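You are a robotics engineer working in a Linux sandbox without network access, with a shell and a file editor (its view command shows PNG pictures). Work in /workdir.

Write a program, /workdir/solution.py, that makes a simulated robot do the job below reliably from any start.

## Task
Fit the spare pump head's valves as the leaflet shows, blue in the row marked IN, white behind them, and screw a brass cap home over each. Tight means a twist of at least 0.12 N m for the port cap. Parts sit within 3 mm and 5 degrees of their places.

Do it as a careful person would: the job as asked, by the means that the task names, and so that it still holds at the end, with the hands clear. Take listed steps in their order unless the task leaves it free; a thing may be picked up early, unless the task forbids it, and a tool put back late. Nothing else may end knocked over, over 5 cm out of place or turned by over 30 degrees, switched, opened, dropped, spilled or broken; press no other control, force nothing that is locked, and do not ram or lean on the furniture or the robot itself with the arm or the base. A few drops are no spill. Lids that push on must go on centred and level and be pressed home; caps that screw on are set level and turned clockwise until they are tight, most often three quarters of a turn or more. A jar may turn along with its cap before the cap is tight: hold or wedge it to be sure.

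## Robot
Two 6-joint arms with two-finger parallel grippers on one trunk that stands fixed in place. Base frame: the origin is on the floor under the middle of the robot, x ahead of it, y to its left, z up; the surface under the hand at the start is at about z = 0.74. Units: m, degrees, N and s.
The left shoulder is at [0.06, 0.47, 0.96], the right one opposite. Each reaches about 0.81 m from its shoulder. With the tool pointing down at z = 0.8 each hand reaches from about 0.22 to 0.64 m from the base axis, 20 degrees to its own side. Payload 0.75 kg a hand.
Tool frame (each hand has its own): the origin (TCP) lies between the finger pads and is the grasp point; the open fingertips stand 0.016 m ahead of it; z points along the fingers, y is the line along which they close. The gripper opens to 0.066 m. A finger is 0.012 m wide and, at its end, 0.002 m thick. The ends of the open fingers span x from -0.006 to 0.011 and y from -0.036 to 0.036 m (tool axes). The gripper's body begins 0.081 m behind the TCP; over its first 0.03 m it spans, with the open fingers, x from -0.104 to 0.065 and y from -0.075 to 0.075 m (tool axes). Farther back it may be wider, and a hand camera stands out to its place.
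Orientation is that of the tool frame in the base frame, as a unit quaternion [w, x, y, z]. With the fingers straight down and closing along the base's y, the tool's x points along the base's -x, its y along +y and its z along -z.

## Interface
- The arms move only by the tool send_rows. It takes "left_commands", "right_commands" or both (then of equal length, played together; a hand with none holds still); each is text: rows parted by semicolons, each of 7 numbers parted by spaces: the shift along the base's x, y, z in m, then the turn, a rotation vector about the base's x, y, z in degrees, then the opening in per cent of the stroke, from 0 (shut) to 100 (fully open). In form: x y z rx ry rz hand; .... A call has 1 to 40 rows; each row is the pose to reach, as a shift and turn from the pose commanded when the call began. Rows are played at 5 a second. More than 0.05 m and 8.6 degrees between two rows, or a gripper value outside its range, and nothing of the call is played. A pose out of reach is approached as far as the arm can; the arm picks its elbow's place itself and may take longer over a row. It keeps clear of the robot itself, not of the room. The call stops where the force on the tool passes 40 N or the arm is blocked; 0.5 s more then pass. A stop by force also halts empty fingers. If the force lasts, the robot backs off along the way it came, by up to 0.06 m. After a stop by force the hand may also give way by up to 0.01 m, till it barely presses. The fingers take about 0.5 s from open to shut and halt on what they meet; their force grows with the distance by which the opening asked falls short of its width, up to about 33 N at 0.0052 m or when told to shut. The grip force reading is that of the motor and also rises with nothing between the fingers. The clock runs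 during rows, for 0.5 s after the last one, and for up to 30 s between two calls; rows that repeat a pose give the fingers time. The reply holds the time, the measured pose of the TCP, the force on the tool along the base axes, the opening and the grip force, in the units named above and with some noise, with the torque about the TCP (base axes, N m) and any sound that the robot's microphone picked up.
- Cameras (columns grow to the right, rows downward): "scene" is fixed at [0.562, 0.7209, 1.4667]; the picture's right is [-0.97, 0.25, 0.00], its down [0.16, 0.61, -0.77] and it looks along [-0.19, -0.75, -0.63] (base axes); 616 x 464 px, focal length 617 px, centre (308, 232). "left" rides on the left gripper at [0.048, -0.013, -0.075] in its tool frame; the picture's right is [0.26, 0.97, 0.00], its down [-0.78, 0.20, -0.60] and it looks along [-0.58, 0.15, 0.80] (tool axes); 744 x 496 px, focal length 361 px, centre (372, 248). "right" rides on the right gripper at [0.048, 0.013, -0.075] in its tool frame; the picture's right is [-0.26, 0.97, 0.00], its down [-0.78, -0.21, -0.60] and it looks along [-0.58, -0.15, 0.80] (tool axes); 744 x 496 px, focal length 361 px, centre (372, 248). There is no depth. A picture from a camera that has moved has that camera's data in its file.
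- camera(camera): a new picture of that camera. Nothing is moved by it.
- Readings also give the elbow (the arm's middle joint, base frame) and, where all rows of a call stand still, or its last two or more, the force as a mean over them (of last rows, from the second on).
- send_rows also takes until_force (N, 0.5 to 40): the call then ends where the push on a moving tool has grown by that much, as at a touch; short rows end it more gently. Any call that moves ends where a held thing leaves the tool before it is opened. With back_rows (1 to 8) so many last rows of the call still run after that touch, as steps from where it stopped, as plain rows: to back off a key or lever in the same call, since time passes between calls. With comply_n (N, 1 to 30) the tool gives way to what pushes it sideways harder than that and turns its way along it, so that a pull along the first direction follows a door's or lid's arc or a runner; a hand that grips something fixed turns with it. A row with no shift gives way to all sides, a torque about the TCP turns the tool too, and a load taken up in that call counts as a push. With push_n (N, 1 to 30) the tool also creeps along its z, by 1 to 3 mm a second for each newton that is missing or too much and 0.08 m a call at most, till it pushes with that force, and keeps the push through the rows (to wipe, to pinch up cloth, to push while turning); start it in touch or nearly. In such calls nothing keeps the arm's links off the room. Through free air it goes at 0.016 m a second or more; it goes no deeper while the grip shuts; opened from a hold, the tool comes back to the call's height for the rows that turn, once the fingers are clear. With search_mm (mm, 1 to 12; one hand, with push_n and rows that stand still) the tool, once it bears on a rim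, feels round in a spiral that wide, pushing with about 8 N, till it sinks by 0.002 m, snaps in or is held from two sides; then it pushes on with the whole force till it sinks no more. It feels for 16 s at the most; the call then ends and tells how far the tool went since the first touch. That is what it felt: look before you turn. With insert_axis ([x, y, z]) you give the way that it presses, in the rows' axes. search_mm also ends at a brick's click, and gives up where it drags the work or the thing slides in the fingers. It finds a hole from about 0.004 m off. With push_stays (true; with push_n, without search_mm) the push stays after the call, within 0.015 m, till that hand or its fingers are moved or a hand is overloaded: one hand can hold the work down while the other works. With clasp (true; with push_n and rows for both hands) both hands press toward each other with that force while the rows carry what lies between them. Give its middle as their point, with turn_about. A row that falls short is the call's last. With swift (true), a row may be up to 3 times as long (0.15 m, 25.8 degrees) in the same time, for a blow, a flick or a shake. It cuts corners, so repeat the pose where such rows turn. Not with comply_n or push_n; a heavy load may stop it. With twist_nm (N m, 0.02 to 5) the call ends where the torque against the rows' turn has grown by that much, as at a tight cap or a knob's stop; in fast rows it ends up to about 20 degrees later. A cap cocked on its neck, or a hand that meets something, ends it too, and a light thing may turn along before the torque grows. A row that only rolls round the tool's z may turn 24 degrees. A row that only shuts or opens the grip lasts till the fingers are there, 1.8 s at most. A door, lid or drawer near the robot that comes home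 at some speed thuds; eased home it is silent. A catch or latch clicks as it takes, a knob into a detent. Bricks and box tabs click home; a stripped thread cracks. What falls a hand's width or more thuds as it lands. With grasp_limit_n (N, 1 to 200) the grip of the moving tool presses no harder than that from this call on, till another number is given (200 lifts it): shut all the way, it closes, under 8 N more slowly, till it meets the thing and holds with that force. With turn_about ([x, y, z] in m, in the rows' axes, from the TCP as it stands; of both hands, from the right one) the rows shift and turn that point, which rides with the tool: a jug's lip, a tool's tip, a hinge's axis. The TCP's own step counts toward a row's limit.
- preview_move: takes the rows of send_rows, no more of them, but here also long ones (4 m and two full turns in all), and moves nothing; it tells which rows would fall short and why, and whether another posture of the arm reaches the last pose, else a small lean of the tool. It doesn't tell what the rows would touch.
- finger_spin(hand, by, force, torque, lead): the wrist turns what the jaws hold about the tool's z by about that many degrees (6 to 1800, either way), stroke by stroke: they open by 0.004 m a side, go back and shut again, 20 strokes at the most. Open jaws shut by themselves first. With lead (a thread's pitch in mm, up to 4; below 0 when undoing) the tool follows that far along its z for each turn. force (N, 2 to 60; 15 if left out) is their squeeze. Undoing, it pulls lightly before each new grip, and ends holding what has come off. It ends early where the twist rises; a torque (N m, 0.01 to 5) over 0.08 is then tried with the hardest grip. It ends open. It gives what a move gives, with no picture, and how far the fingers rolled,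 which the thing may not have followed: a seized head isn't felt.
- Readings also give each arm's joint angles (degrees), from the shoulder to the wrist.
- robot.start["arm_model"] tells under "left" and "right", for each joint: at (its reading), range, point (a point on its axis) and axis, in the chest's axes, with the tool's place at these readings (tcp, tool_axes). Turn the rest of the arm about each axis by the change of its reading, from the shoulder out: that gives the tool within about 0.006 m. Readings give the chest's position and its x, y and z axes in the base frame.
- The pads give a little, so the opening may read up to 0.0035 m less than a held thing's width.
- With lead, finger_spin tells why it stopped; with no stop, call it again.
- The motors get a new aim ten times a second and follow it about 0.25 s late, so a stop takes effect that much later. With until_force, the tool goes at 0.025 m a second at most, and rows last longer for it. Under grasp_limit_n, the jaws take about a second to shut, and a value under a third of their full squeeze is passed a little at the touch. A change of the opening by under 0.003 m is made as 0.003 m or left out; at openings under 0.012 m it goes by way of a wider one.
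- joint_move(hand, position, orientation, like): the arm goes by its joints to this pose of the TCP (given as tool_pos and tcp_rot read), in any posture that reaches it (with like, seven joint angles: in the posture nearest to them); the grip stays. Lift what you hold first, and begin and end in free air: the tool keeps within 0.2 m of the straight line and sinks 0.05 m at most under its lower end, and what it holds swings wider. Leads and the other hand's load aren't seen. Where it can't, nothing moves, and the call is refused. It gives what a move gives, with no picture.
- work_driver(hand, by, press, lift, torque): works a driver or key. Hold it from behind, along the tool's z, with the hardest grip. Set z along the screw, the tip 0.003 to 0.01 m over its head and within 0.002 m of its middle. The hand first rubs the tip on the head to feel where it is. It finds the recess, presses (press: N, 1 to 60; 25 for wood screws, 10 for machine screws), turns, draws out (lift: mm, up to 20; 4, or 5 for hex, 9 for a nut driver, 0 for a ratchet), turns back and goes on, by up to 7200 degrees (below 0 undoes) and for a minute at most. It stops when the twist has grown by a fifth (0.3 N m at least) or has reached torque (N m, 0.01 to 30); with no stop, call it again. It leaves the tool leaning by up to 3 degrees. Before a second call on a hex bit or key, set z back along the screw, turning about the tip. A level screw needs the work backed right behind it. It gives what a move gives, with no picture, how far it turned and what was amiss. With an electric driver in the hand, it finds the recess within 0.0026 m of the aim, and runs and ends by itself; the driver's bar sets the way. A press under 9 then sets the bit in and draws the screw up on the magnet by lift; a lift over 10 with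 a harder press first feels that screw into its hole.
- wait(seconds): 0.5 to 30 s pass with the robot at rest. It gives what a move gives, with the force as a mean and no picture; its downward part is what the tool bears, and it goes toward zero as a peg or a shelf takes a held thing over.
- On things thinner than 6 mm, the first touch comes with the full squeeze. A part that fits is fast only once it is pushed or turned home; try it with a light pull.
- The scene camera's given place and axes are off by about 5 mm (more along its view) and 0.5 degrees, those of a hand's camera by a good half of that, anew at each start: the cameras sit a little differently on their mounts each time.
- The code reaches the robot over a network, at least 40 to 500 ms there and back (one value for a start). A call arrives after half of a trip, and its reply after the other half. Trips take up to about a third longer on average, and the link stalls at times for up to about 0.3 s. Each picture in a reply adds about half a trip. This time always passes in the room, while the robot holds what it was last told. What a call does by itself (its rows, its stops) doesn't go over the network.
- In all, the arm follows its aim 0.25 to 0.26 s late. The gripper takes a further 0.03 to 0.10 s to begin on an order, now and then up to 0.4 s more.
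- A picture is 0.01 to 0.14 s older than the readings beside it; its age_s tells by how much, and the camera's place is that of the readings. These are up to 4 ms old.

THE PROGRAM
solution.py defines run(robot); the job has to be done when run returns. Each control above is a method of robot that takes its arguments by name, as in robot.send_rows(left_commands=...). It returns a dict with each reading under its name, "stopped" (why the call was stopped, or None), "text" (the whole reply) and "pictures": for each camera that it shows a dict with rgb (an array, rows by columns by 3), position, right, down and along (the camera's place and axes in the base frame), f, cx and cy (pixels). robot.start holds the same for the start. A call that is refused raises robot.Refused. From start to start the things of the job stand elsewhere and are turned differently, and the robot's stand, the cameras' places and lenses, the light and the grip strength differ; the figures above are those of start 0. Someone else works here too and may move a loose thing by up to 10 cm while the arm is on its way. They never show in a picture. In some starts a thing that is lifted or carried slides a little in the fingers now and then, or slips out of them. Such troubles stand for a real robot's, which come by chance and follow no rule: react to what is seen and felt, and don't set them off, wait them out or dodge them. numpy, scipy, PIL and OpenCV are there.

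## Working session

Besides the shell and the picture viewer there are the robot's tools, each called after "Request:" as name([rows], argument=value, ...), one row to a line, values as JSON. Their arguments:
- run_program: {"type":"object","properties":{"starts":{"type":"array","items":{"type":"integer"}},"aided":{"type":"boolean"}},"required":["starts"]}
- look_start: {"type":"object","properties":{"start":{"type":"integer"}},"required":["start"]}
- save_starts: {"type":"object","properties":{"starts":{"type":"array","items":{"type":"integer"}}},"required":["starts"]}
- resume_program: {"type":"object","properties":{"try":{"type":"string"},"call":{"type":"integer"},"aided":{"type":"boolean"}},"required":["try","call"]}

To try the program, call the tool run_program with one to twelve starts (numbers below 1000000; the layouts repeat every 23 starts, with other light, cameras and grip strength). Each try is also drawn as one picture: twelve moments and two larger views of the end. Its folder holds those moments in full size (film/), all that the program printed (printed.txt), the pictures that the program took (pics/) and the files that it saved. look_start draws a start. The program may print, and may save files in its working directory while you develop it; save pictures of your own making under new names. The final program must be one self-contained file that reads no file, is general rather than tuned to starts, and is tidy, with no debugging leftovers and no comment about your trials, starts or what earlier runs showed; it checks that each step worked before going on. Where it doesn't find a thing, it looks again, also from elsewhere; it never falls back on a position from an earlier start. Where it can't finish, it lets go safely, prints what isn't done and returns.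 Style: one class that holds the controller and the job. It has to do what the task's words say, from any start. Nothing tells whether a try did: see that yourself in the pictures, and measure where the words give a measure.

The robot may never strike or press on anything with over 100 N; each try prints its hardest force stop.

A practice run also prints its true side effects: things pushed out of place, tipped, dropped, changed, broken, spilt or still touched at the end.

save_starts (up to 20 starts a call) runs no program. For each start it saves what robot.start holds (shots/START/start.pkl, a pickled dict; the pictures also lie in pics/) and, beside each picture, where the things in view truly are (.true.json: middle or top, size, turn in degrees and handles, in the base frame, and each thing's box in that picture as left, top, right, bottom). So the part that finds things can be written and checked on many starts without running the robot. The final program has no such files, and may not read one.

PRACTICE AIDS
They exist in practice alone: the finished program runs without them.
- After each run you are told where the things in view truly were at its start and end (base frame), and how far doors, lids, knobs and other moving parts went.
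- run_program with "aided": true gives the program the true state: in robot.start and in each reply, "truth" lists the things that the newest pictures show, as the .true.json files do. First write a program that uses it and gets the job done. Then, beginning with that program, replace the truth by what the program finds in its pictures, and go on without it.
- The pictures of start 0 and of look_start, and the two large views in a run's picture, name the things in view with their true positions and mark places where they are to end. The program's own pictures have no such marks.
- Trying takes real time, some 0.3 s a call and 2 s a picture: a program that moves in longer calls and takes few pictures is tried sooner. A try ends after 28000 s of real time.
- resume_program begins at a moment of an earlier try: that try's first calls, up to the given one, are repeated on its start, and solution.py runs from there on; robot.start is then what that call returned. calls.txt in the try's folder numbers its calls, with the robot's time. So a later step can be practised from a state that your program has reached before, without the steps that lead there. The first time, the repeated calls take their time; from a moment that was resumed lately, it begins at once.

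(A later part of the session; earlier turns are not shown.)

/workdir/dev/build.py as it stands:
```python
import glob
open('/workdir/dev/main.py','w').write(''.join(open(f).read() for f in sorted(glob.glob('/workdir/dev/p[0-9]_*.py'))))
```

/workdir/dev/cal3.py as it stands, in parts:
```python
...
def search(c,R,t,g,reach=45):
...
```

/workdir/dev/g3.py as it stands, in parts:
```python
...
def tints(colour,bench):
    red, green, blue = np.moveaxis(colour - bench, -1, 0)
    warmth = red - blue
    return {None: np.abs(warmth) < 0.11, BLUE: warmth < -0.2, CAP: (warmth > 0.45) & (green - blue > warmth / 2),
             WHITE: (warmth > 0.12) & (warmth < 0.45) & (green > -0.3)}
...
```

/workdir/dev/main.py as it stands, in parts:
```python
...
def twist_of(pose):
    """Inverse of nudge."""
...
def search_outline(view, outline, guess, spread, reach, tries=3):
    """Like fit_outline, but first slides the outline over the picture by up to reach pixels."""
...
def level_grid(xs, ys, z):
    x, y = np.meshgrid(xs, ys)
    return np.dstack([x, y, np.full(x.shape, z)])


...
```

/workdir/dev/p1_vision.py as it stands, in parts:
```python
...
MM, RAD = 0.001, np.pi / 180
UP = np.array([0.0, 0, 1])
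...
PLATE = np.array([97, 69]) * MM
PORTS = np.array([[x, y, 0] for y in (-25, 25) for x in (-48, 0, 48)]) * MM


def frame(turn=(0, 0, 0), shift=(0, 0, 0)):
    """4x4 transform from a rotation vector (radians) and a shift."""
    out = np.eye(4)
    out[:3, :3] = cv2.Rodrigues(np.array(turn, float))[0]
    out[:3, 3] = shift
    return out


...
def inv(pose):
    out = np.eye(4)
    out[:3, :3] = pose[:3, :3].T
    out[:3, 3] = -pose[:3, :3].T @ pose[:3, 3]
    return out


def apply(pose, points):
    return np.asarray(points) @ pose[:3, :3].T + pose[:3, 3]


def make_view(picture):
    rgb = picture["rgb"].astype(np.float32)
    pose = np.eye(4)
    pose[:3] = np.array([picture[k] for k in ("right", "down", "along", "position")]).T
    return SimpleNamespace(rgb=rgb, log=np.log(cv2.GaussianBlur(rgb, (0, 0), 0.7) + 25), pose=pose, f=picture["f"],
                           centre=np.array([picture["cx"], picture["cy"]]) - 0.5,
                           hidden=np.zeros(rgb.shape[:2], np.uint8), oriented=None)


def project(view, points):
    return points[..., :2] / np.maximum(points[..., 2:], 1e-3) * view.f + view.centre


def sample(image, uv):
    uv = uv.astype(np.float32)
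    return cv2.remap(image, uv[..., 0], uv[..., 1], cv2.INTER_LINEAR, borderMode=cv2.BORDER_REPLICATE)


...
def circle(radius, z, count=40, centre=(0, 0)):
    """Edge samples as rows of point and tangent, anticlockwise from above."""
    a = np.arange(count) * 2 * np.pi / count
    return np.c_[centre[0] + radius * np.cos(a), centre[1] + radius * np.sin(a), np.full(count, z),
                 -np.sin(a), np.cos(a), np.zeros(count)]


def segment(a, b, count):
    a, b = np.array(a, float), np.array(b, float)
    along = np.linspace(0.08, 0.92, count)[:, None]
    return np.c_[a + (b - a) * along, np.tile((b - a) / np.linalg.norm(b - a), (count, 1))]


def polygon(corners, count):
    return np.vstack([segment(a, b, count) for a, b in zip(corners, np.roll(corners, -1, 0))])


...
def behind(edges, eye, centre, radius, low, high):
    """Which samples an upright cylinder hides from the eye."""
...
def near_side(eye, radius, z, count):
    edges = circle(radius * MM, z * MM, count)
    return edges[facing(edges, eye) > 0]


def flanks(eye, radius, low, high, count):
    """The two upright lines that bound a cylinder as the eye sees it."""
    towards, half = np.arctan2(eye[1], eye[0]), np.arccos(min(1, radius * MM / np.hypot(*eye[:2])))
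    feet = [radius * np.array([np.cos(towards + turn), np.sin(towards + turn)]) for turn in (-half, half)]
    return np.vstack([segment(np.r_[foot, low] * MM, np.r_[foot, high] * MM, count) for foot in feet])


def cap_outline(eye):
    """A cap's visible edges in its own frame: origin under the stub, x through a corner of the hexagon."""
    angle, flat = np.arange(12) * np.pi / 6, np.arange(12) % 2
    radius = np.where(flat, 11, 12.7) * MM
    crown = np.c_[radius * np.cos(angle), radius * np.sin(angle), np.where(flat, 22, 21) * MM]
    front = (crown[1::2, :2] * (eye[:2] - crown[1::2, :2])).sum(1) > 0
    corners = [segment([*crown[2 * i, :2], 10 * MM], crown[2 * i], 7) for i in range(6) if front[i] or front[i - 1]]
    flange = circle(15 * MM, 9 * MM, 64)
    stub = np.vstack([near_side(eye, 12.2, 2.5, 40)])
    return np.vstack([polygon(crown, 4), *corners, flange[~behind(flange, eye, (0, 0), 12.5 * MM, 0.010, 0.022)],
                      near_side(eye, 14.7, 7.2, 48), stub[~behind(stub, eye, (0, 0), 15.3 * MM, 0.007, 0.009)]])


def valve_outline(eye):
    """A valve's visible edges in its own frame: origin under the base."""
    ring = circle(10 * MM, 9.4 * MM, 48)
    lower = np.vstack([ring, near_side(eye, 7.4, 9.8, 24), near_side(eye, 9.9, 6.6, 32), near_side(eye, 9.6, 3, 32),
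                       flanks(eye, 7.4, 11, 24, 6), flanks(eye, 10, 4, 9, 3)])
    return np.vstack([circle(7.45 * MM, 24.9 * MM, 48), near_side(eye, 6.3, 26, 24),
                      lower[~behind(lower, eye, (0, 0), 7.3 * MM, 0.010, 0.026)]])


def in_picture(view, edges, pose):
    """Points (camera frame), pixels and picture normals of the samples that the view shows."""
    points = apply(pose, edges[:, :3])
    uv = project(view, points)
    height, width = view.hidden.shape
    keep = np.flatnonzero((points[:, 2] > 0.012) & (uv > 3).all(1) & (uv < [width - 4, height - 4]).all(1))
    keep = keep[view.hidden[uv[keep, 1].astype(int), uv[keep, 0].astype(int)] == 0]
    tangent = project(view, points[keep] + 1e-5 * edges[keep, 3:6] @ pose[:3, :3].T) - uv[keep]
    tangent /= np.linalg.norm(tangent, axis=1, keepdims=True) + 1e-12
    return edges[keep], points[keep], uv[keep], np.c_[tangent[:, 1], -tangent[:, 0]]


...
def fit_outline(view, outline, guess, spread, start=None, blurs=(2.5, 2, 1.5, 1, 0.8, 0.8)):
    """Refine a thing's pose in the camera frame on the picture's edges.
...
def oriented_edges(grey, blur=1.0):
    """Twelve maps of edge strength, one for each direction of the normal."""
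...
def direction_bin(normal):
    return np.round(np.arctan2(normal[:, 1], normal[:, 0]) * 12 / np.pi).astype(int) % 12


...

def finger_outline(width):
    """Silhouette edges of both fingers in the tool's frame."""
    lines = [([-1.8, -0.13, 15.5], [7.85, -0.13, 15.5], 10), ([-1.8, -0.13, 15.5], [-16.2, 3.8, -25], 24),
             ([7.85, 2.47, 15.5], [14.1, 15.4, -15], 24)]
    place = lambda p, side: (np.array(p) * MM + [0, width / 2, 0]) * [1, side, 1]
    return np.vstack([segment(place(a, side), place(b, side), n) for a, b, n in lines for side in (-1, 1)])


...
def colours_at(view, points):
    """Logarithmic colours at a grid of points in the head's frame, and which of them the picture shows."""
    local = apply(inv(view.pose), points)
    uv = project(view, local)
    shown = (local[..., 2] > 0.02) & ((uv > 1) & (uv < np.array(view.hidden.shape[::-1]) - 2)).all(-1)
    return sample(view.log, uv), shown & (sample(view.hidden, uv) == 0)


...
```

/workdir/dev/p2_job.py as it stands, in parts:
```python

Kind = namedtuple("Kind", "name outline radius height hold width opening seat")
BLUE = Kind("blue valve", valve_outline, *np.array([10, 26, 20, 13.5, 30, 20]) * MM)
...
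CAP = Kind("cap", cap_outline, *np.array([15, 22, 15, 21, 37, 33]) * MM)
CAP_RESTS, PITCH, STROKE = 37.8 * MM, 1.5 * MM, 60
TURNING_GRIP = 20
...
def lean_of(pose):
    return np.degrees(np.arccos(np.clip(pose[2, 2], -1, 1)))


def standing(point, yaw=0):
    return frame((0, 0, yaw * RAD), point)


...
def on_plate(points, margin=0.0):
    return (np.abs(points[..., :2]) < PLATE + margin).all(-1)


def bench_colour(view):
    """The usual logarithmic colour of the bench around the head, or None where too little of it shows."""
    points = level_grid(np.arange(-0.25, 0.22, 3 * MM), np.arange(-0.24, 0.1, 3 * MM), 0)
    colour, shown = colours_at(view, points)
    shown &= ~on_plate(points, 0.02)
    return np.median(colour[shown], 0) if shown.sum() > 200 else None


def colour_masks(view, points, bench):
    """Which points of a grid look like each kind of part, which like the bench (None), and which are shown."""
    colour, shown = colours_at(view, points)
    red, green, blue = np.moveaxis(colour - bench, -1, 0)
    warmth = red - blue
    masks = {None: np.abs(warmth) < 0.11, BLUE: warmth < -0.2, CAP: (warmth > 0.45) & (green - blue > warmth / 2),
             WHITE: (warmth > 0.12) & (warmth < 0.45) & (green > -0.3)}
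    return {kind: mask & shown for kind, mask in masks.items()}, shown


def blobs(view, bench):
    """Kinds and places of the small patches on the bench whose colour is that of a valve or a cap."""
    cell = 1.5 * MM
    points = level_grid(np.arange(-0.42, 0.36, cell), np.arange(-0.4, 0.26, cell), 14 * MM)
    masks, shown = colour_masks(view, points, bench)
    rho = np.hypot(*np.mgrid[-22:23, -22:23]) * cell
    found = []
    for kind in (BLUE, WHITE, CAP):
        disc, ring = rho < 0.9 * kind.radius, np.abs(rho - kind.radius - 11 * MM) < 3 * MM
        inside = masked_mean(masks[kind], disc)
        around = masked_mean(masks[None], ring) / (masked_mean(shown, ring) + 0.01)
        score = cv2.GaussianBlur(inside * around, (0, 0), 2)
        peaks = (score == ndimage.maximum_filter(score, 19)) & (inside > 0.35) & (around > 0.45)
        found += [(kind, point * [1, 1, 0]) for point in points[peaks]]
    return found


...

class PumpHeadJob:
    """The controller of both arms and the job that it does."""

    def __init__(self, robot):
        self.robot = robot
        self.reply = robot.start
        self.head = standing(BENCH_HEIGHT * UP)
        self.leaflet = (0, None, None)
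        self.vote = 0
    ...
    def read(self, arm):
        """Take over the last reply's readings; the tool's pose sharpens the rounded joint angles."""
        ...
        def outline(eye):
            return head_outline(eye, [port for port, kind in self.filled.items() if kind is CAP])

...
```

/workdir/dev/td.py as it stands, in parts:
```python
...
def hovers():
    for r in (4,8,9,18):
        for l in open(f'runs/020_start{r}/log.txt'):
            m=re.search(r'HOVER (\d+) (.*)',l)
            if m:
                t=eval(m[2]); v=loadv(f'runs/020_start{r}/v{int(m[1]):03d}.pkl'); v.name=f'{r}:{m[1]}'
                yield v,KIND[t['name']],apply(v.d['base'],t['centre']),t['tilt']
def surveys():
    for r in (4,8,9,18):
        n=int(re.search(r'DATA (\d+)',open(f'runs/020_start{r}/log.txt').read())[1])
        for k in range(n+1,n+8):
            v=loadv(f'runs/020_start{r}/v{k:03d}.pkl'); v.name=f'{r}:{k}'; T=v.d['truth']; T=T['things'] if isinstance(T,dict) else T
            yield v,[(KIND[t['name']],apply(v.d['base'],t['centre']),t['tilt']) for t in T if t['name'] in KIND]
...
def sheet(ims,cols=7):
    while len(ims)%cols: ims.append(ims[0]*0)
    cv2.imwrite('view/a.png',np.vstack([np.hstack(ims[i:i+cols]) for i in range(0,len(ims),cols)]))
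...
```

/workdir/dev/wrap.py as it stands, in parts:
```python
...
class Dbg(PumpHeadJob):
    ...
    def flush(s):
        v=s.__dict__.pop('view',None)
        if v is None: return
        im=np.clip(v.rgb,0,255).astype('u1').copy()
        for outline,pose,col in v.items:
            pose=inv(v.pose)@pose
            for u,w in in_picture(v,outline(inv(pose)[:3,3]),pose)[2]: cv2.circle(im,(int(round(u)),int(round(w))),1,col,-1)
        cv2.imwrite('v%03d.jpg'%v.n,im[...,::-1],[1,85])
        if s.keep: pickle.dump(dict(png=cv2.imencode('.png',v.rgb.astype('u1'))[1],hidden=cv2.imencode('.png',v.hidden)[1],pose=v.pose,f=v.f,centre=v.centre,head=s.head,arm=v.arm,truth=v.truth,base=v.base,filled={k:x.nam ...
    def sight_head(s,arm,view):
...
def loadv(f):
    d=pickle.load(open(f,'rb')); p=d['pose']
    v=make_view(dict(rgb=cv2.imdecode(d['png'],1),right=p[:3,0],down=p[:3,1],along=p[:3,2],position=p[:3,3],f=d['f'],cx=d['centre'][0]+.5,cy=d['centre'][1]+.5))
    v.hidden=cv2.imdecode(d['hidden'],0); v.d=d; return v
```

```bash
cd /workdir && cp dev/p1_vision.py dev/old_p1.py && cp dev/p2_job.py dev/old_p2.py && python3 - <<'EOF'
import re
p='dev/p1_vision.py'; s=open(p).read()
old=s[s.index('def cap_outline(eye):'):s.index('def valve_outline(eye):')]
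new='''def hexagon(eye):
    """The crown of a cap's hexagon and those of its corners that face the eye."""
    angle, flat = np.arange(12) * np.pi / 6, np.arange(12) % 2
    radius = np.where(flat, 11, 12.7) * MM
    crown = np.c_[radius * np.cos(angle), radius * np.sin(angle), np.where(flat, 22, 21) * MM]
    front = (crown[1::2, :2] * (eye[:2] - crown[1::2, :2])).sum(1) > 0
    corners = [segment([*crown[2 * i, :2], 10 * MM], crown[2 * i], 7) for i in range(6) if front[i] or front[i - 1]]
    return np.vstack([polygon(crown, 4), *corners])


def cap_outline(eye):
    """An upright cap's visible edges in its own frame: origin under the stub, x through a corner of the hexagon."""
    flange, stub = circle(15 * MM, 9 * MM, 64), near_side(eye, 12.2, 2.5, 40)
    return np.vstack([hexagon(eye), flange[~behind(flange, eye, (0, 0), 12.5 * MM, 0.010, 0.022)],
                      near_side(eye, 14.7, 7.2, 48), stub[~behind(stub, eye, (0, 0), 15.3 * MM, 0.007, 0.009)]])


'''
s=s.replace(old,new).replace('''"""A valve's visible edges in its own frame''','''"""An upright valve's visible edges in its own frame''')
s=s.replace('''def in_picture(view, edges, pose):''','''def cylinders(eye, body):
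    """The edges of stacked cylinders, each given by its radius and its two ends in millimetres."""
    ends = [circle(radius * MM, z * MM, int(4 * radius)) for radius, low, high in body for z in (low, high)]
    sides = [flanks(eye, radius, low, high, int((high - low) / 2) + 1) for radius, low, high in body
             if np.hypot(*eye[:2]) > 2 * radius * MM]
    return ends + sides


def unhidden(edges, eye, body):
    for radius, low, high in body:
        edges = edges[~behind(edges, eye, (0, 0), (radius - 0.25) * MM, (low + 0.1) * MM, (high - 0.1) * MM)]
    return edges


def fallen_cap_outline(eye):
    """A cap's edges as seen from any side."""
    return unhidden(np.vstack([hexagon(eye), circle(8 * MM, 0, 30), *cylinders(eye, CAP_BODY[:2])]), eye, CAP_BODY)


def fallen_valve_outline(eye):
    """A valve's edges as seen from any side."""
    return unhidden(np.vstack([circle(5.3 * MM, 0, 24), *cylinders(eye, VALVE_BODY)]), eye, VALVE_BODY)


def reframed(outline, pose):
    """An outline in the frame in which its thing has this pose."""
    def edges(eye):
        own = outline(apply(inv(pose), eye))
        return np.hstack([apply(pose, own[:, :3]), own[:, 3:] @ pose[:3, :3].T])
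    return edges


def surface(body, pose):
    """Points round the ends of each of a body's cylinders."""
    return np.array([apply(pose, np.vstack([circle(radius * MM, z * MM, 16)[:, :3] for z in ends]))
                     for radius, *ends in body])


def silhouette(view, body, pose):
    """The pixels that show a part's own colour; a valve's foot has another."""
    mask = np.zeros(view.hidden.shape, np.float32)
    far_to_near = list(zip(body, surface(body, pose)))[::1 if inv(pose)[2, 3] > 0 else -1]
    for (_, _, high), points in far_to_near:
        cv2.fillConvexPoly(mask, cv2.convexHull(np.round(project(view, points)).astype(np.int32)), float(high > 4))
    return mask


def close_up(view, point, half, cell):
    """The part of a view round a point of the head's frame, scaled so that a pixel is one cell wide there."""
    local = apply(inv(view.pose), point)
    f = local[2] / cell
    grid = np.dstack(np.meshgrid(*[np.arange(-half, half + 1)] * 2)) * view.f / f + project(view, local)
    outside = ((grid < 0) | (grid > np.array(view.hidden.shape[::-1]) - 1)).any(2)
    return SimpleNamespace(log=sample(view.log, grid), hidden=sample(view.hidden, grid) | outside, f=f,
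                           centre=half - local[:2] / local[2] * f)


def in_picture(view, edges, pose):''')
s=s.replace('''PORTS = np.array([[x, y, 0] for y in (-25, 25) for x in (-48, 0, 48)]) * MM
''','''PORTS = np.array([[x, y, 0] for y in (-25, 25) for x in (-48, 0, 48)]) * MM
VALVE_BODY = ((9.7, 0.2, 3), (10, 6, 9.6), (7.45, 9.7, 25))
CAP_BODY = ((10.4, 0.5, 6.3), (15, 7, 8.8), (11, 9, 21.7))
''')
s=s.replace('''hidden=np.zeros(rgb.shape[:2], np.uint8), oriented=None)''','''hidden=np.zeros(rgb.shape[:2], np.uint8))''')
s=s.replace('''def finger_outline(width):
    """Silhouette edges of both fingers in the tool's frame."""
    lines = [([-1.8, -0.13, 15.5], [7.85, -0.13, 15.5], 10), ([-1.8, -0.13, 15.5], [-16.2, 3.8, -25], 24),
             ([7.85, 2.47, 15.5], [14.1, 15.4, -15], 24)]
    place = lambda p, side: (np.array(p) * MM + [0, width / 2, 0]) * [1, side, 1]
    return np.vstack([segment(place(a, side), place(b, side), n) for a, b, n in lines for side in (-1, 1)])
''','''def finger_outline(width):
    """Silhouette edges of both fingers in the tool's frame."""
    lines = [([-1.8, -0.13, 15.5], [7.85, -0.13, 15.5], 10), ([-1.8, -0.13, 15.5], [-16.2, 3.8, -25], 24),
             ([7.85, 2.47, 15.5], [14.1, 15.4, -15], 24)]
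    return np.vstack([segment(*(np.array(ends) * MM + [0, width / 2, 0]) * [1, side, 1], count)
                      for *ends, count in lines for side in (-1, 1)])
''')
open(p,'w').write(s)

p='dev/p2_job.py'; s=open(p).read()
old=s[s.index('Kind = namedtuple'):s.index('CAP_RESTS, PITCH')]
new='''# A part is held at "hold" above its base when it stands and at "waist" when it has fallen. It comes to rest at one
# of the leans in "rests", and "tips" are the greatest leans from which it surely falls to each but the last.
Kind = namedtuple("Kind", "name outline fallen body rests tips radius height hold waist width opening seat")
BLUE = Kind("blue valve", valve_outline, fallen_valve_outline, VALVE_BODY, (0, 100, 180), (28, 146),
            *np.array([10, 26, 20, 17, 13.5, 30, 20]) * MM)
WHITE = BLUE._replace(name="white valve")
CAP = Kind("cap", cap_outline, fallen_cap_outline, CAP_BODY, (0, 57, 108, 180), (26, 66, 122),
           *np.array([15, 22, 15, 8, 21, 37, 33]) * MM)
'''
s=s.replace(old,new)
old=s[s.index('def colour_masks('):s.index('def blobs(')]
new='''def tints(colour, bench):
    """Where colours look like each kind of part, and where like the bench (None)."""
    red, green, blue = np.moveaxis(colour - bench, -1, 0)
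    warmth = red - blue
    return {None: np.abs(warmth) < 0.11, BLUE: warmth < -0.2, CAP: (warmth > 0.45) & (green - blue > warmth / 2),
            WHITE: (warmth > 0.12) & (warmth < 0.45) & (green > -0.3)}


def colour_masks(view, points, bench):
    """The tints of a grid of points, and which of the points are shown."""
    colour, shown = colours_at(view, points)
    return {kind: mask & shown for kind, mask in tints(colour, bench).items()}, shown


'''
s=s.replace(old,new)
s=s.replace('''class PumpHeadJob:''','''def likely_poses(kind, point, eye):
    """The ways in which a part may lie on the bench or on the head, if its middle is seen towards a point."""
    for height in np.array([12, 21, 34, 48]) * MM:
        middle = point + (eye - point) * (height - point[2]) / (eye[2] - point[2])
        on_head = range(0, 181, 20) if on_plate(middle, 10 * MM) else ()
        for lean in kind.rests if height < 15 * MM else on_head:
            for heading in range(0, 360 if lean % 180 else 60, 15):
                yield standing(middle, heading) @ frame((0, lean * RAD, 0)) @ standing(-kind.height / 2 * UP, 30)


def size_up(view, bench, kind, point):
    """Find a part near a point, however it lies. The fit's cover tells how much of its colour it explains."""
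    cell, reach = 0.7 * MM, 18
    crop = close_up(view, point, 56, cell)
    masks, glare = tints(crop.log, bench), crop.log.min(2) > 5.4
    tint = (np.where(masks[kind], 1, 0.6 * glare - 0.2) - 0.8 * masks[None]) * (crop.hidden == 0)
    tint = (tint / (np.pi * (kind.radius / cell) ** 2)).astype(np.float32)
    maps = np.pad(oriented_edges(crop.log.mean(2)) * (crop.hidden == 0), ((0, 0), (reach, reach), (reach, reach)))
    maps = np.lib.stride_tricks.sliding_window_view(maps, (2 * reach + 1,) * 2, (1, 2))
    found = []
    for pose in likely_poses(kind, point, view.pose[:3, 3]):
        pose = inv(view.pose) @ pose
        _, _, uv, normal = in_picture(crop, kind.fallen(inv(pose)[:3, 3]), pose)
        if len(uv) >= 40:
            u, v = np.round(uv).astype(int).T
            shape = silhouette(crop, kind.body, pose)[reach:-reach, reach:-reach]
            votes = cv2.matchTemplate(tint, shape, cv2.TM_CCORR) + 2.5 * maps[direction_bin(normal), v, u].mean(0)
            peak = np.array(np.unravel_index(votes.argmax(), votes.shape))[::-1] - reach
            found.append((votes.max(), frame(shift=np.r_[peak * pose[2, 3] / crop.f, 0]) @ pose))
    fits = [SimpleNamespace(pose=standing(point), share=0, cover=0)]
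    for _, pose in sorted(found, key=lambda item: -item[0])[:12]:
        for spin in (0, 30) if kind is CAP else (0,):
            fit = fit_outline(view, kind.fallen, pose @ standing(0 * UP, spin), [8 * RAD] * 3 + [3 * MM] * 3)
            cover = (silhouette(crop, kind.body, fit.pose) * tint).sum()
            fits.append(SimpleNamespace(pose=view.pose @ fit.pose, share=fit.share, cover=cover))
    return max(fits, key=lambda fit: fit.share + 0.5 * fit.cover)


class PumpHeadJob:''')
open(p,'w').write(s)
EOF
python3 dev/build.py; cat > dev/h1.py <<'EOF'
from td import *
import time
for v,k,p,t in hovers():
    b=bench_colour(v)
    if b is None: continue
    t0=time.time(); f=size_up(v,b,k,p+[.003,-.002,0]); c=apply(f.pose,k.height/2*UP)
    if t or lean_of(f.pose)>8: print(v.name,k.name[:4],t,'->%.0f'%lean_of(f.pose),'%.2f %.2f'%(f.share,f.cover),p*1000,(c-p)*1000,'%.1fs'%(time.time()-t0),'BAD' if abs(lean_of(f.pose)-t)>8 else '')
EOF
cat > dev/h2.py <<'EOF'
from td import *
import collections
res=collections.defaultdict(list); false=[]
for v,T in surveys():
    b=bench_colour(v)
    if b is None: continue
    B=blobs(v,b)
    for k,p in B:
        if on_plate(p) or p[1]>0.16: continue
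        f=size_up(v,b,k,p+14*MM*UP); c=apply(f.pose,k.height/2*UP)
        m=[(np.linalg.norm(q[:2]-c[:2]),q,t) for kk,q,t in T if kk is k and np.linalg.norm(q[:2]-c[:2])<.02]
        if m:
            d,q,t=m[0]; res[(v.name.split(':')[0],k.name[:4],tuple((q*100).round().astype(int).tolist()),t)].append('%.0f/%.2f/%.1f'%(lean_of(f.pose),f.share,f.cover))
        else: false.append((v.name,k.name[:4],p[:2]*1000,'%.2f %.2f'%(f.share,f.cover)))
for k,x in res.items():
    if k[3] or any(float(y.split('/')[0])>15 for y in x): print(k,*x)
print(len(false)); [print(*x) for x in false if float(x[3].split()[0])>.35]
EOF
(python3 dev/h1.py > /tmp/h1.txt 2>&1 &) ; time python3 dev/h2.py; cat /tmp/h1.txt
```

```text
('4', 'blue', (-13, -14, 1), 100) 105/0.60/0.8 107/0.50/0.6 104/0.54/0.2 105/0.54/0.7
('4', 'blue', (2, -13, 1), 100) 98/0.47/0.7 107/0.53/0.5 101/0.52/0.9
('4', 'whit', (11, -6, 1), 100) 101/0.61/0.4 38/0.84/0.4 95/0.52/1.0
('4', 'cap', (-4, -19, 2), 57) 5/0.64/1.0 14/0.57/0.9
('4', 'cap', (-1, -15, 2), 108) 107/0.52/0.8 115/0.55/0.4
('4', 'cap', (-4, -12, 2), 108) 109/0.54/0.7 114/0.58/0.6 107/0.56/1.1
('8', 'blue', (-23, 3, 1), 180) 105/0.68/0.3 175/0.55/0.5 176/0.56/0.1 175/0.68/0.6 174/0.65/0.6
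('8', 'whit', (11, 2, 1), 0) 24/0.85/0.3
('8', 'cap', (-17, -15, 1), 180) 175/0.67/0.5 179/0.58/1.1 48/0.68/0.4
('8', 'cap', (11, -16, 1), 108) 106/0.69/0.8
('8', 'cap', (5, -14, 1), 180) 179/0.72/1.1 177/0.56/0.9 3/0.76/0.5
('8', 'whit', (10, 9, 1), 100) 96/0.50/1.1 93/0.52/1.0 98/0.60/1.0
('9', 'blue', (-15, -8, 1), 100) 101/0.71/1.3 102/0.76/0.3 101/0.62/0.8 105/0.72/1.6
('9', 'blue', (-1, -11, 1), 100) 99/0.68/0.9 99/0.66/1.0 98/0.64/1.0
('9', 'cap', (-7, -15, 1), 180) 6/0.78/0.5 173/0.63/0.9 178/0.70/0.8
('9', 'cap', (16, -6, 1), 180) 178/0.67/1.1 1/0.75/1.0
('18', 'blue', (-16, -7, 1), 100) 106/0.67/0.4 104/0.62/0.4 107/0.67/0.5 104/0.62/0.3 106/0.66/0.5
('18', 'blue', (-23, 7, 1), 100) 106/0.64/0.4 104/0.63/0.3 103/0.64/0.2 104/0.66/0.6 104/0.61/0.3 106/0.61/0.4
('18', 'whit', (10, -9, 1), 99) 103/0.63/1.0
('18', 'whit', (8, 8, 1), 100) 101/0.67/0.8 96/0.66/0.9 94/0.67/0.8 105/0.86/0.4
('18', 'cap', (10, -24, 1), 108) 107/0.66/1.2
('18', 'cap', (6, -15, 1), 180) 179/0.68/1.1 171/0.80/0.4
('18', 'whit', (14, -1, 1), 100) 99/0.60/0.9 106/0.66/0.4
('18', 'cap', (15, -13, 2), 57) 57/0.73/1.1
('18', 'cap', (-6, -21, 1), 0) 8/0.67/0.9 3/0.79/1.1 53/0.75/0.2
159
4:39 whit [-240.0 -103.0] 0.39 0.77
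4:39 cap [-369.0 -44.5] 0.53 0.63
4:40 whit [-243.0 -101.5] 0.39 1.07
4:41 whit [129.0 108.5] 0.42 0.83
4:41 cap [-369.0 42.5] 0.52 0.73
4:42 whit [-7.5 -155.5] 0.51 0.42
4:42 cap [-366.0 -215.5] 0.41 1.10
4:44 whit [-217.5 -23.5] 0.45 0.18
4:44 whit [132.0 107.0] 0.37 1.30
8:38 whit [-243.0 23.0] 0.55 0.11
8:38 whit [78.0 93.5] 0.59 0.40
8:38 cap [-285.0 -101.5] 0.37 1.10
8:39 whit [85.5 90.5] 0.57 0.99
8:40 whit [-241.5 26.0] 0.41 0.43
8:40 cap [-420.0 107.0] 0.60 0.71
8:41 whit [99.0 -164.5] 0.78 0.48
8:41 whit [-211.5 -20.5] 0.55 0.05
8:41 whit [-241.5 35.0] 0.53 0.16
8:41 whit [87.0 89.0] 0.58 0.97
8:41 cap [-363.0 -212.5] 0.53 0.87
8:42 whit [-240.0 27.5] 0.45 0.66
8:43 whit [43.5 -131.5] 0.60 0.66
8:43 whit [-243.0 30.5] 0.54 0.39
8:43 whit [85.5 90.5] 0.45 1.03
8:43 whit [151.5 134.0] 0.42 1.34
8:44 whit [151.5 137.0] 0.39 1.21
9:38 whit [-123.0 -110.5] 0.46 0.41
9:38 whit [-235.5 -103.0] 0.42 0.54
9:38 whit [207.0 -20.5] 0.37 0.76
9:39 whit [-60.0 -182.5] 0.48 0.52
9:39 whit [-73.5 -151.0] 0.78 0.29
9:39 whit [-237.0 -100.0] 0.46 0.31
9:40 whit [153.0 123.5] 0.43 0.98
9:41 whit [-219.0 -17.5] 0.53 0.07
9:41 cap [-366.0 -218.5] 0.37 1.19
9:41 cap [-291.0 -179.5] 0.54 0.35
9:42 whit [-199.5 153.5] 0.38 0.79
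9:42 whit [-232.5 156.5] 0.61 0.40
9:43 whit [154.5 122.0] 0.45 1.25
9:44 whit [156.0 125.0] 0.37 1.27
18:38 cap [-363.0 -211.0] 0.46 0.87
18:38 cap [-363.0 -41.5] 0.38 0.94
18:38 cap [-363.0 41.0] 0.37 0.90
18:39 whit [-345.0 -208.0] 0.48 0.10
18:39 whit [-250.5 -40.0] 0.49 1.07
18:39 whit [-210.0 137.0] 0.47 0.84
18:39 whit [-10.5 143.0] 0.48 1.14
18:39 whit [142.5 147.5] 0.46 0.82
18:39 cap [-361.5 42.5] 0.41 0.93
18:39 cap [-420.0 113.0] 0.38 0.91
18:40 cap [-366.0 -214.0] 0.39 0.91
18:41 whit [-384.0 -235.0] 0.45 0.10
18:41 whit [-343.5 -206.5] 0.44 0.10
18:41 whit [-319.5 -74.5] 0.36 0.10
18:41 whit [-252.0 -44.5] 0.47 1.16
18:41 whit [184.5 152.0] 0.43 1.20
18:41 cap [-420.0 116.0] 0.37 0.93
18:42 whit [-351.0 -47.5] 0.39 -0.04
18:42 cap [-366.0 -214.0] 0.39 0.86
18:43 whit [-244.5 -49.0] 0.48 1.10
18:43 cap [-361.5 -38.5] 0.40 1.07
18:44 cap [-288.0 -91.0] 0.36 0.90
4:46 blue 100 ->97 0.59 0.62 [-134.6 -135.6 9.7] [5.4 -1.3 -2.9] 0.7s 
4:47 blue 100 ->96 0.60 0.54 [20.2 -127.5 9.7] [6.7 -0.9 -4.3] 0.8s 
4:49 whit 100 ->96 0.53 0.64 [110.6 -60.7 9.5] [6.8 -3.3 -0.3] 0.7s 
4:52 cap 64 ->24 0.42 0.89 [40.7 -20.7 48.3] [7.5 -3.2 -1.7] 7.5s BAD
4:53 cap 57 ->54 0.57 1.03 [-37.3 -191.4 15.6] [6.2 -1.0 -5.5] 1.5s 
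4:54 cap 108 ->109 0.58 0.75 [-40.2 -114.8 14.4] [6.8 -2.4 -3.7] 1.7s 
4:55 cap 108 ->110 0.54 0.77 [-12.5 -149.2 14.3] [6.7 -1.9 -3.9] 1.7s 
8:46 blue 180 ->178 0.63 0.24 [-226.6 29.6 13.6] [-7.0 -5.6 -1.3] 0.7s 
8:47 blue 45 ->43 0.54 0.86 [43.1 0.3 53.6] [-7.3 -3.0 0.2] 5.0s 
8:49 whit 100 ->102 0.59 1.06 [95.2 94.4 9.8] [-8.4 -4.7 3.5] 3.6s 
8:50 cap 76 ->76 0.45 0.73 [29.0 14.7 50.8] [-8.6 -2.5 -2.0] 6.8s 
8:52 cap 180 ->177 0.65 0.98 [-169.0 -150.5 12.1] [-4.4 -4.2 -4.9] 1.7s 
8:53 cap 180 ->177 0.59 1.00 [45.5 -135.5 12.1] [-5.9 -2.0 -3.9] 1.8s 
8:54 cap 108 ->108 0.58 0.55 [106.2 -157.8 15.2] [-4.7 -2.8 -4.2] 1.8s 
9:45 blue 100 ->97 0.59 0.84 [-11.5 -113.0 7.9] [-2.1 -2.9 1.5] 0.7s 
9:46 blue 100 ->98 0.55 0.96 [-145.6 -75.5 7.9] [-1.6 -3.9 1.4] 0.7s 
9:52 cap 180 ->177 0.68 1.00 [-74.5 -147.3 9.9] [-3.2 -1.5 -1.1] 1.6s 
9:54 cap 180 ->179 0.61 1.00 [164.9 -62.2 9.9] [-2.7 -0.3 -2.9] 1.8s 
18:45 blue 100 ->102 0.64 0.51 [-160.3 -72.7 9.2] [-2.0 9.2 -2.1] 0.7s 
18:46 blue 100 ->101 0.62 0.48 [-228.7 69.7 9.2] [1.5 8.3 0.6] 0.7s 
18:48 whit 99 ->98 0.68 0.89 [103.8 -89.2 9.2] [-1.9 7.2 1.1] 0.8s 
18:49 whit 100 ->101 0.67 0.54 [80.3 85.1 9.4] [-0.1 6.5 1.1] 0.6s 
18:50 whit 100 ->99 0.63 0.72 [144.7 -12.9 9.6] [-1.9 4.9 -0.3] 0.7s 
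18:53 cap 66 ->64 0.70 0.98 [-44.8 -32.5 48.3] [-3.1 7.0 -1.6] 6.5s 
18:54 cap 180 ->179 0.73 1.00 [59.4 -145.4 11.6] [-4.7 5.7 -3.9] 1.7s 
18:55 cap 108 ->105 0.66 0.96 [100.2 -234.8 14.8] [-5.8 5.2 -3.3] 1.7s 
18:56 cap 57 ->55 0.67 0.97 [156.3 -127.4 15.8] [-4.6 3.7 -4.4] 1.6s 
real	4m54.395s
user	4m45.163s
sys	0m0.803s
```

```bash
cd /workdir
cat > dev/h3.py <<'EOF'
from td import *
CELL=3*MM
MAP=level_grid(np.arange(-0.42,0.36,CELL),np.arange(-0.4,0.26,CELL),0)
def disc(r): return cv2.getStructuringElement(cv2.MORPH_ELLIPSE,(2*int(r/CELL)+1,)*2)
def behind_head(points,eye):
    flat=points.reshape(-1,3)
    return np.any([behind(flat,eye,port,26*MM,0,56*MM) for port in PORTS],0).reshape(points.shape[:-1])
ims=[]
for run in ['019_start4','019_start5','019_start6','019_start9','019_start13','019_start19','018_start18','017_start32']:
    bare=np.zeros(MAP.shape[:2],bool); seen=bare.copy(); rgb=None
    for n in (2,3,4):
        v=loadv(f'runs/{run}/v{n:03d}.pkl'); b=bench_colour(v)
        masks,shown=colour_masks(v,MAP,b); bare|=masks[None]; seen|=shown&~behind_head(MAP,v.pose[:3,3])&~on_plate(MAP,10*MM)
        if rgb is None: rgb=(np.exp(colours_at(v,MAP)[0])-25)*shown[...,None]
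    bare2=cv2.morphologyEx(bare.astype('u1'),cv2.MORPH_OPEN,np.ones((3,3)))
    ground=cv2.morphologyEx(bare2,cv2.MORPH_CLOSE,disc(20*MM))>0
    clutter=cv2.morphologyEx((seen&~ground).astype('u1'),cv2.MORPH_OPEN,disc(9*MM))>0
    m=np.zeros(rgb.shape); m[ground]=(0,90,0); m[bare2>0]=(0,200,0); m[clutter]=(255,0,0)
    ims.append(np.vstack([rgb[::-1],m[::-1]]).clip(0,255).astype('u1')[...,::-1])
sheet(ims,4)
EOF
python3 dev/h3.py
```

```text
(no output)
```

View /workdir/view/a.png

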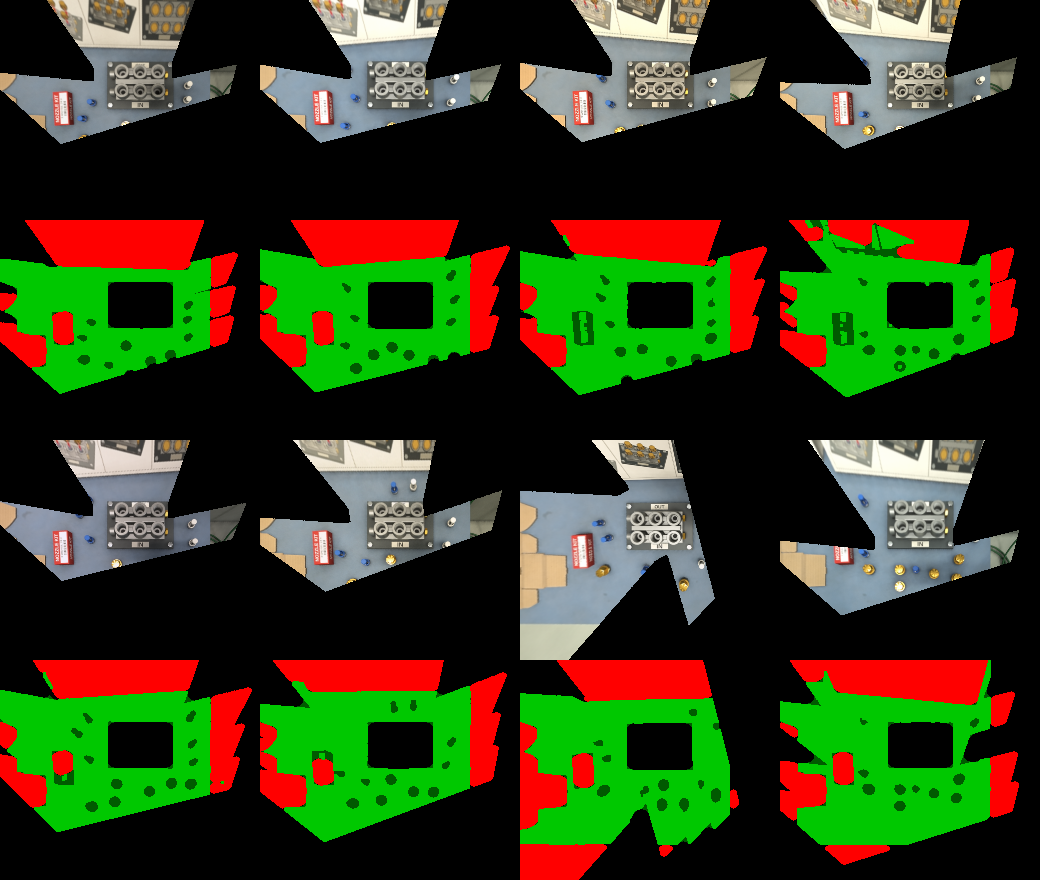

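```bash
cd /workdir && cat > dev/h4.py <<'EOF'
from td import *
def fit(v,k,guess,spread,reach,pivot):
    about=guess@frame(shift=pivot*UP); local=inv(about)@guess
    f=search_outline(v,reframed(k.outline,local),inv(v.pose)@about,np.array(spread)*([RAD]*3+[MM]*3),reach)
    f.d=six(twist_of(inv(about)@v.pose@f.pose)); return f
n=0
for f in sorted(glob.glob('runs/019_start*/log.txt')):
    L=open(f).read().split('\n')
    for i,l in enumerate(L[:-4]):
        if ' look ' in l and all('  fit' in L[i+j] for j in (2,3)) and L[i+2].split()[1]==L[i+3].split()[1]:
            m=re.search(r'fit (\w+) \w+ (\S+) \d+ \[(.*?)\] yaw (\S+) lean \S+ moved \[(.*)\]',L[i+2]); p=np.array(m[3].split(),float)*MM
            if p[2]<.04: continue
            k=CAP if m[1]=='cap_o' else BLUE; d=np.array(m[5].split(),float)
            v=loadv(f.replace('log.txt','v%03d.pkl'%int(l.split()[-1])))
            guess=standing(p,float(m[4]))@frame(shift=-d[3:]*MM)@standing(0*UP,-d[2])
            firm=fit(v,k,guess,[.3,.5,.3,.3,.3,.3],3,k.hold); slid=fit(v,k,guess,[.7,3,.7,.6,.4,3],24,k.hold); n+=1
            old=re.search(r' (\S+) \d+ \[.*moved \[(.*)\]',L[i+3])
            if slid.score>firm.score+2 or float(old[1])>float(m[2])+.05: print(f[14:-8],l.split()[-1],k.name[:3],'%.2f %.2f gain %.1f'%(firm.share,slid.share,slid.score-firm.score),slid.d,'| old',old[1],old[2])
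print(n)
EOF
python3 dev/h4.py
```

```text
10 42 cap 0.58 0.62 gain 4.6 [0.0 0.2 -0.1 0.5 -0.1 -0.7] | old 0.64 -0.3 -0.7 -0.4 0.8 -0.1 -0.8
10 47 cap 0.62 0.64 gain 3.3 [-0.1 0.6 -0.1 0.3 -0.1 -0.5] | old 0.65 -0.5 -0.0 -0.5 0.4 -0.0 -0.6
10 57 cap 0.54 0.58 gain 3.4 [-0.1 1.1 0.0 0.0 -0.0 0.0] | old 0.50 0.8 -0.0 -1.1 1.7 -0.2 -1.1
10 67 cap 0.53 0.56 gain 2.7 [0.1 1.7 0.1 0.2 0.1 -0.2] | old 0.57 -0.1 1.4 0.4 -0.1 0.1 -0.5
11 24 blu 0.54 0.56 gain 2.3 [0.3 -1.4 -0.0 -0.3 -0.2 -0.1] | old 0.58 1.0 -1.6 0.0 -0.2 0.1 0.3
11 39 cap 0.64 0.67 gain 3.7 [-0.0 1.2 -0.0 0.1 -0.1 -0.2] | old 0.75 -0.5 -0.7 -0.6 3.0 0.2 -2.5
11 48 cap 0.63 0.69 gain 6.3 [-0.1 1.9 -0.1 0.1 -0.2 -0.2] | old 0.74 -0.3 -0.1 -0.7 2.7 0.2 -2.4
11 57 cap 0.68 0.72 gain 5.2 [0.0 1.7 0.0 0.3 -0.1 -0.2] | old 0.73 -0.0 0.8 -0.1 -0.1 0.0 -0.3
11 62 cap 0.54 0.64 gain 8.2 [0.0 -1.0 0.0 -0.5 -0.0 -0.2] | old 0.75 0.2 -2.3 -1.9 2.0 -0.1 -1.4
11 75 cap 0.70 0.74 gain 5.3 [-0.0 1.5 -0.0 -0.0 -0.0 -0.1] | old 0.75 -0.2 1.4 -0.0 -0.5 -0.0 -0.1
11 80 cap 0.64 0.70 gain 5.5 [-0.1 1.6 -0.0 0.0 -0.0 -0.1] | old 0.70 -0.2 1.2 -0.1 -0.4 -0.1 -0.2
11 90 cap 0.61 0.69 gain 6.7 [0.2 -2.6 0.1 0.0 -0.0 0.2] | old 0.70 0.3 -2.8 0.3 0.9 0.2 0.2
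12 30 blu 0.70 0.72 gain 2.6 [0.1 -0.8 0.0 -0.3 0.0 0.1] | old 0.73 0.2 -0.9 0.0 -0.1 0.1 0.3
12 41 cap 0.76 0.79 gain 3.7 [-0.2 0.7 -0.1 -0.0 0.1 -0.4] | old 0.79 -0.4 0.4 0.0 -0.0 -0.1 -0.5
12 46 cap 0.78 0.80 gain 2.1 [0.2 0.4 -0.1 -0.1 -0.2 0.2] | old 0.81 0.1 0.3 -0.4 -0.4 -0.1 0.3
12 51 cap 0.79 0.81 gain 2.1 [0.1 0.1 0.1 -0.1 -0.2 0.2] | old 0.80 -0.0 -0.2 0.1 -0.2 0.0 0.3
12 56 cap 0.76 0.78 gain 2.7 [-0.0 1.5 -0.1 -0.0 -0.0 -0.1] | old 0.78 0.1 1.4 -0.3 -0.5 -0.1 -0.1
12 61 cap 0.74 0.76 gain 2.4 [0.1 0.5 0.1 -0.3 -0.1 0.4] | old 0.76 0.1 0.2 0.3 -0.5 -0.1 0.6
14 8 blu 0.59 0.59 gain 1.1 [0.2 -0.1 0.0 -0.2 0.0 -0.1] | old 0.63 1.3 -2.1 -0.0 -1.1 0.1 0.8
14 44 blu 0.53 0.59 gain 7.2 [-0.2 -1.8 0.0 -0.1 0.1 -0.2] | old 0.60 -0.9 -1.6 0.0 0.6 -0.2 -0.2
14 59 cap 0.64 0.68 gain 4.7 [0.1 1.2 0.0 -0.2 0.0 0.7] | old 0.69 -0.1 0.3 0.0 -0.7 0.1 0.8
14 64 cap 0.62 0.64 gain 2.6 [-0.1 0.9 -0.1 -0.1 -0.2 -0.2] | old 0.64 -0.6 0.8 -0.5 -0.2 -0.3 -0.3
14 74 cap 0.35 0.61 gain 28.5 [0.1 2.6 0.1 -0.4 -0.1 -3.4] | old 0.61 0.4 2.4 0.2 -1.2 -0.0 -3.2
14 82 cap 0.59 0.62 gain 3.5 [-0.0 1.2 -0.0 -0.3 -0.1 0.2] | old 0.62 -0.1 0.9 -0.1 -0.8 -0.2 0.4
19 20 blu 0.69 0.73 gain 3.3 [-0.4 1.0 0.0 0.2 0.2 0.1] | old 0.75 -0.6 0.4 -0.0 -0.0 -0.1 -0.2
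19 25 blu 0.47 0.51 gain 4.6 [-0.0 -1.7 -0.0 -0.3 0.0 0.1] | old 0.52 -0.4 -2.3 0.0 -0.2 0.1 0.6
19 35 blu 0.64 0.67 gain 2.5 [0.3 -0.9 -0.0 -0.1 -0.2 0.2] | old 0.69 1.0 -1.8 -0.0 0.1 0.1 0.3
19 45 cap 0.67 0.71 gain 4.4 [-0.0 0.9 0.1 0.4 0.1 -0.4] | old 0.71 -0.0 0.0 0.2 0.4 0.0 -0.7
19 50 cap 0.43 0.70 gain 29.4 [0.3 2.3 0.0 0.2 -0.2 -1.7] | old 0.70 0.3 1.5 0.0 -0.3 0.1 -1.9
19 60 cap 0.67 0.72 gain 5.6 [-0.1 1.5 -0.1 0.1 -0.1 -0.1] | old 0.72 -0.5 0.8 -0.4 -0.3 -0.2 -0.2
19 70 cap 0.66 0.72 gain 5.9 [0.0 0.8 0.1 -0.3 -0.0 0.5] | old 0.73 0.1 0.3 0.1 -0.6 -0.1 0.6
4 29 blu 0.50 0.53 gain 2.5 [0.6 0.3 -0.0 0.3 -0.2 -0.3] | old 0.55 1.4 0.4 -0.0 0.2 0.2 -0.4
4 39 cap 0.54 0.62 gain 9.5 [-0.2 2.1 -0.1 0.3 -0.2 -0.0] | old 0.64 -0.6 1.5 -0.4 -0.3 -0.2 -0.2
4 49 cap 0.49 0.57 gain 6.8 [-0.1 0.7 0.2 -0.8 -0.1 0.2] | old 0.67 0.1 1.0 1.4 -1.9 -0.0 1.1
4 54 cap 0.61 0.65 gain 4.5 [-0.2 1.3 -0.0 -0.0 -0.2 -0.1] | old 0.64 -0.6 1.2 -0.0 -0.4 -0.2 -0.0
4 63 cap 0.61 0.68 gain 7.0 [-0.2 1.8 -0.1 0.0 -0.1 -0.0] | old 0.68 -0.6 1.0 -0.1 -0.4 -0.2 -0.1
5 43 blu 0.47 0.58 gain 10.9 [-0.1 -2.2 0.0 -0.1 -0.1 -0.3] | old 0.58 -0.0 -2.0 0.0 0.5 -0.1 -0.1
5 49 blu 0.42 0.60 gain 19.2 [-0.2 4.3 0.0 -0.7 -0.1 0.3] | old 0.62 -0.4 5.7 0.0 -2.6 -0.2 0.7
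5 50 blu 0.58 0.63 gain 7.1 [-0.2 1.9 -0.0 -0.4 -0.0 -0.2] | old 0.63 -0.7 3.7 -0.0 -1.2 -0.2 -0.0
5 51 blu 0.36 0.56 gain 21.9 [-0.2 6.0 0.0 -0.0 -0.0 -0.2] | old 0.56 0.3 5.7 -0.0 -2.8 -0.1 0.9
5 52 blu 0.34 0.53 gain 20.4 [0.2 4.6 -0.0 -0.3 0.1 0.2] | old 0.53 0.3 5.8 -0.0 -2.5 0.1 0.5
5 53 blu 0.42 0.53 gain 12.7 [-0.2 5.2 0.0 0.2 -0.0 -0.0] | old 0.57 -0.6 7.1 -0.0 -0.5 0.0 -0.2
5 54 blu 0.54 0.63 gain 10.1 [0.3 3.2 -0.0 0.3 0.1 -0.1] | old 0.64 0.1 4.5 0.0 -0.7 0.3 -0.1
5 55 blu 0.59 0.62 gain 4.0 [0.1 -1.3 -0.0 -0.4 -0.2 0.1] | old 0.62 0.6 0.8 0.0 -0.8 -0.0 0.2
5 56 blu 0.60 0.64 gain 6.0 [0.1 -1.4 0.0 -0.4 0.0 -0.0] | old 0.64 0.4 0.4 -0.0 -0.5 0.1 0.0
6 8 blu 0.63 0.65 gain 2.0 [-0.1 -0.1 -0.0 -0.4 -0.1 0.2] | old 0.68 0.1 -2.0 -0.0 -1.3 -0.2 1.2
6 46 cap 0.82 0.85 gain 2.7 [-0.0 0.8 -0.0 0.0 -0.1 -0.0] | old 0.84 -0.4 0.3 -0.1 -0.3 -0.1 0.0
6 65 cap 0.80 0.82 gain 2.3 [-0.1 0.8 -0.1 -0.2 0.0 -0.1] | old 0.83 -0.1 0.1 -0.4 -0.4 -0.1 -0.1
6 70 cap 0.55 0.78 gain 26.3 [-0.2 3.4 -0.1 0.0 -0.1 -3.3] | old 0.79 -0.5 3.1 -0.5 -0.9 -0.2 -3.4
7 24 blu 0.56 0.63 gain 7.6 [-0.3 -1.8 -0.0 -0.2 0.1 -0.1] | old 0.63 -1.3 -1.8 0.0 0.2 -0.1 0.1
7 34 blu 0.53 0.56 gain 2.9 [-0.1 -0.8 -0.0 -0.1 -0.2 0.1] | old 0.56 -0.7 -1.7 0.0 0.1 -0.2 0.2
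7 54 cap 0.61 0.65 gain 4.5 [-0.1 1.2 0.0 -0.0 -0.0 0.0] | old 0.65 -0.4 0.9 0.1 -0.3 -0.1 0.0
7 59 cap 0.60 0.62 gain 2.4 [0.1 0.7 0.1 -0.2 -0.1 0.4] | old 0.63 0.2 0.3 0.1 -0.3 -0.0 0.4
7 64 cap 0.38 0.58 gain 21.2 [0.3 3.4 -0.1 -0.5 -0.2 -2.5] | old 0.61 0.3 4.6 -0.6 -1.2 -0.0 -3.6
8 38 cap 0.65 0.72 gain 8.9 [0.1 1.9 -0.2 0.2 -0.1 -0.5] | old 0.72 0.0 1.3 -0.5 -0.2 0.0 -0.5
8 43 cap 0.46 0.67 gain 22.8 [0.1 0.2 0.2 -0.3 -0.1 -2.4] | old 0.67 0.3 -0.0 0.4 -0.5 -0.1 -2.2
8 53 cap 0.63 0.66 gain 3.1 [-0.1 1.0 -0.0 0.1 0.1 -0.4] | old 0.65 -0.2 1.0 -0.0 -0.1 0.0 -0.4
9 29 blu 0.43 0.65 gain 24.9 [0.1 0.5 -0.0 -0.1 -0.1 -1.9] | old 0.66 0.3 0.4 -0.0 -0.3 -0.0 -1.8
9 39 cap 0.70 0.78 gain 10.0 [-0.1 1.8 -0.2 0.1 -0.0 -0.2] | old 0.79 -0.1 1.3 -0.5 -0.4 -0.1 -0.2
9 44 cap 0.72 0.76 gain 3.8 [0.4 0.2 -0.2 -0.2 -0.4 0.4] | old 0.79 0.3 -0.1 -0.7 -0.4 -0.1 0.5
9 49 cap 0.74 0.75 gain 2.0 [0.2 0.7 0.1 -0.2 -0.0 0.5] | old 0.75 0.6 0.5 0.2 -0.6 0.2 0.7
9 63 cap 0.65 0.71 gain 6.5 [-0.2 1.5 -0.1 -0.1 -0.1 -0.1] | old 0.72 -0.5 1.3 -0.3 -0.6 -0.3 -0.0
141
```

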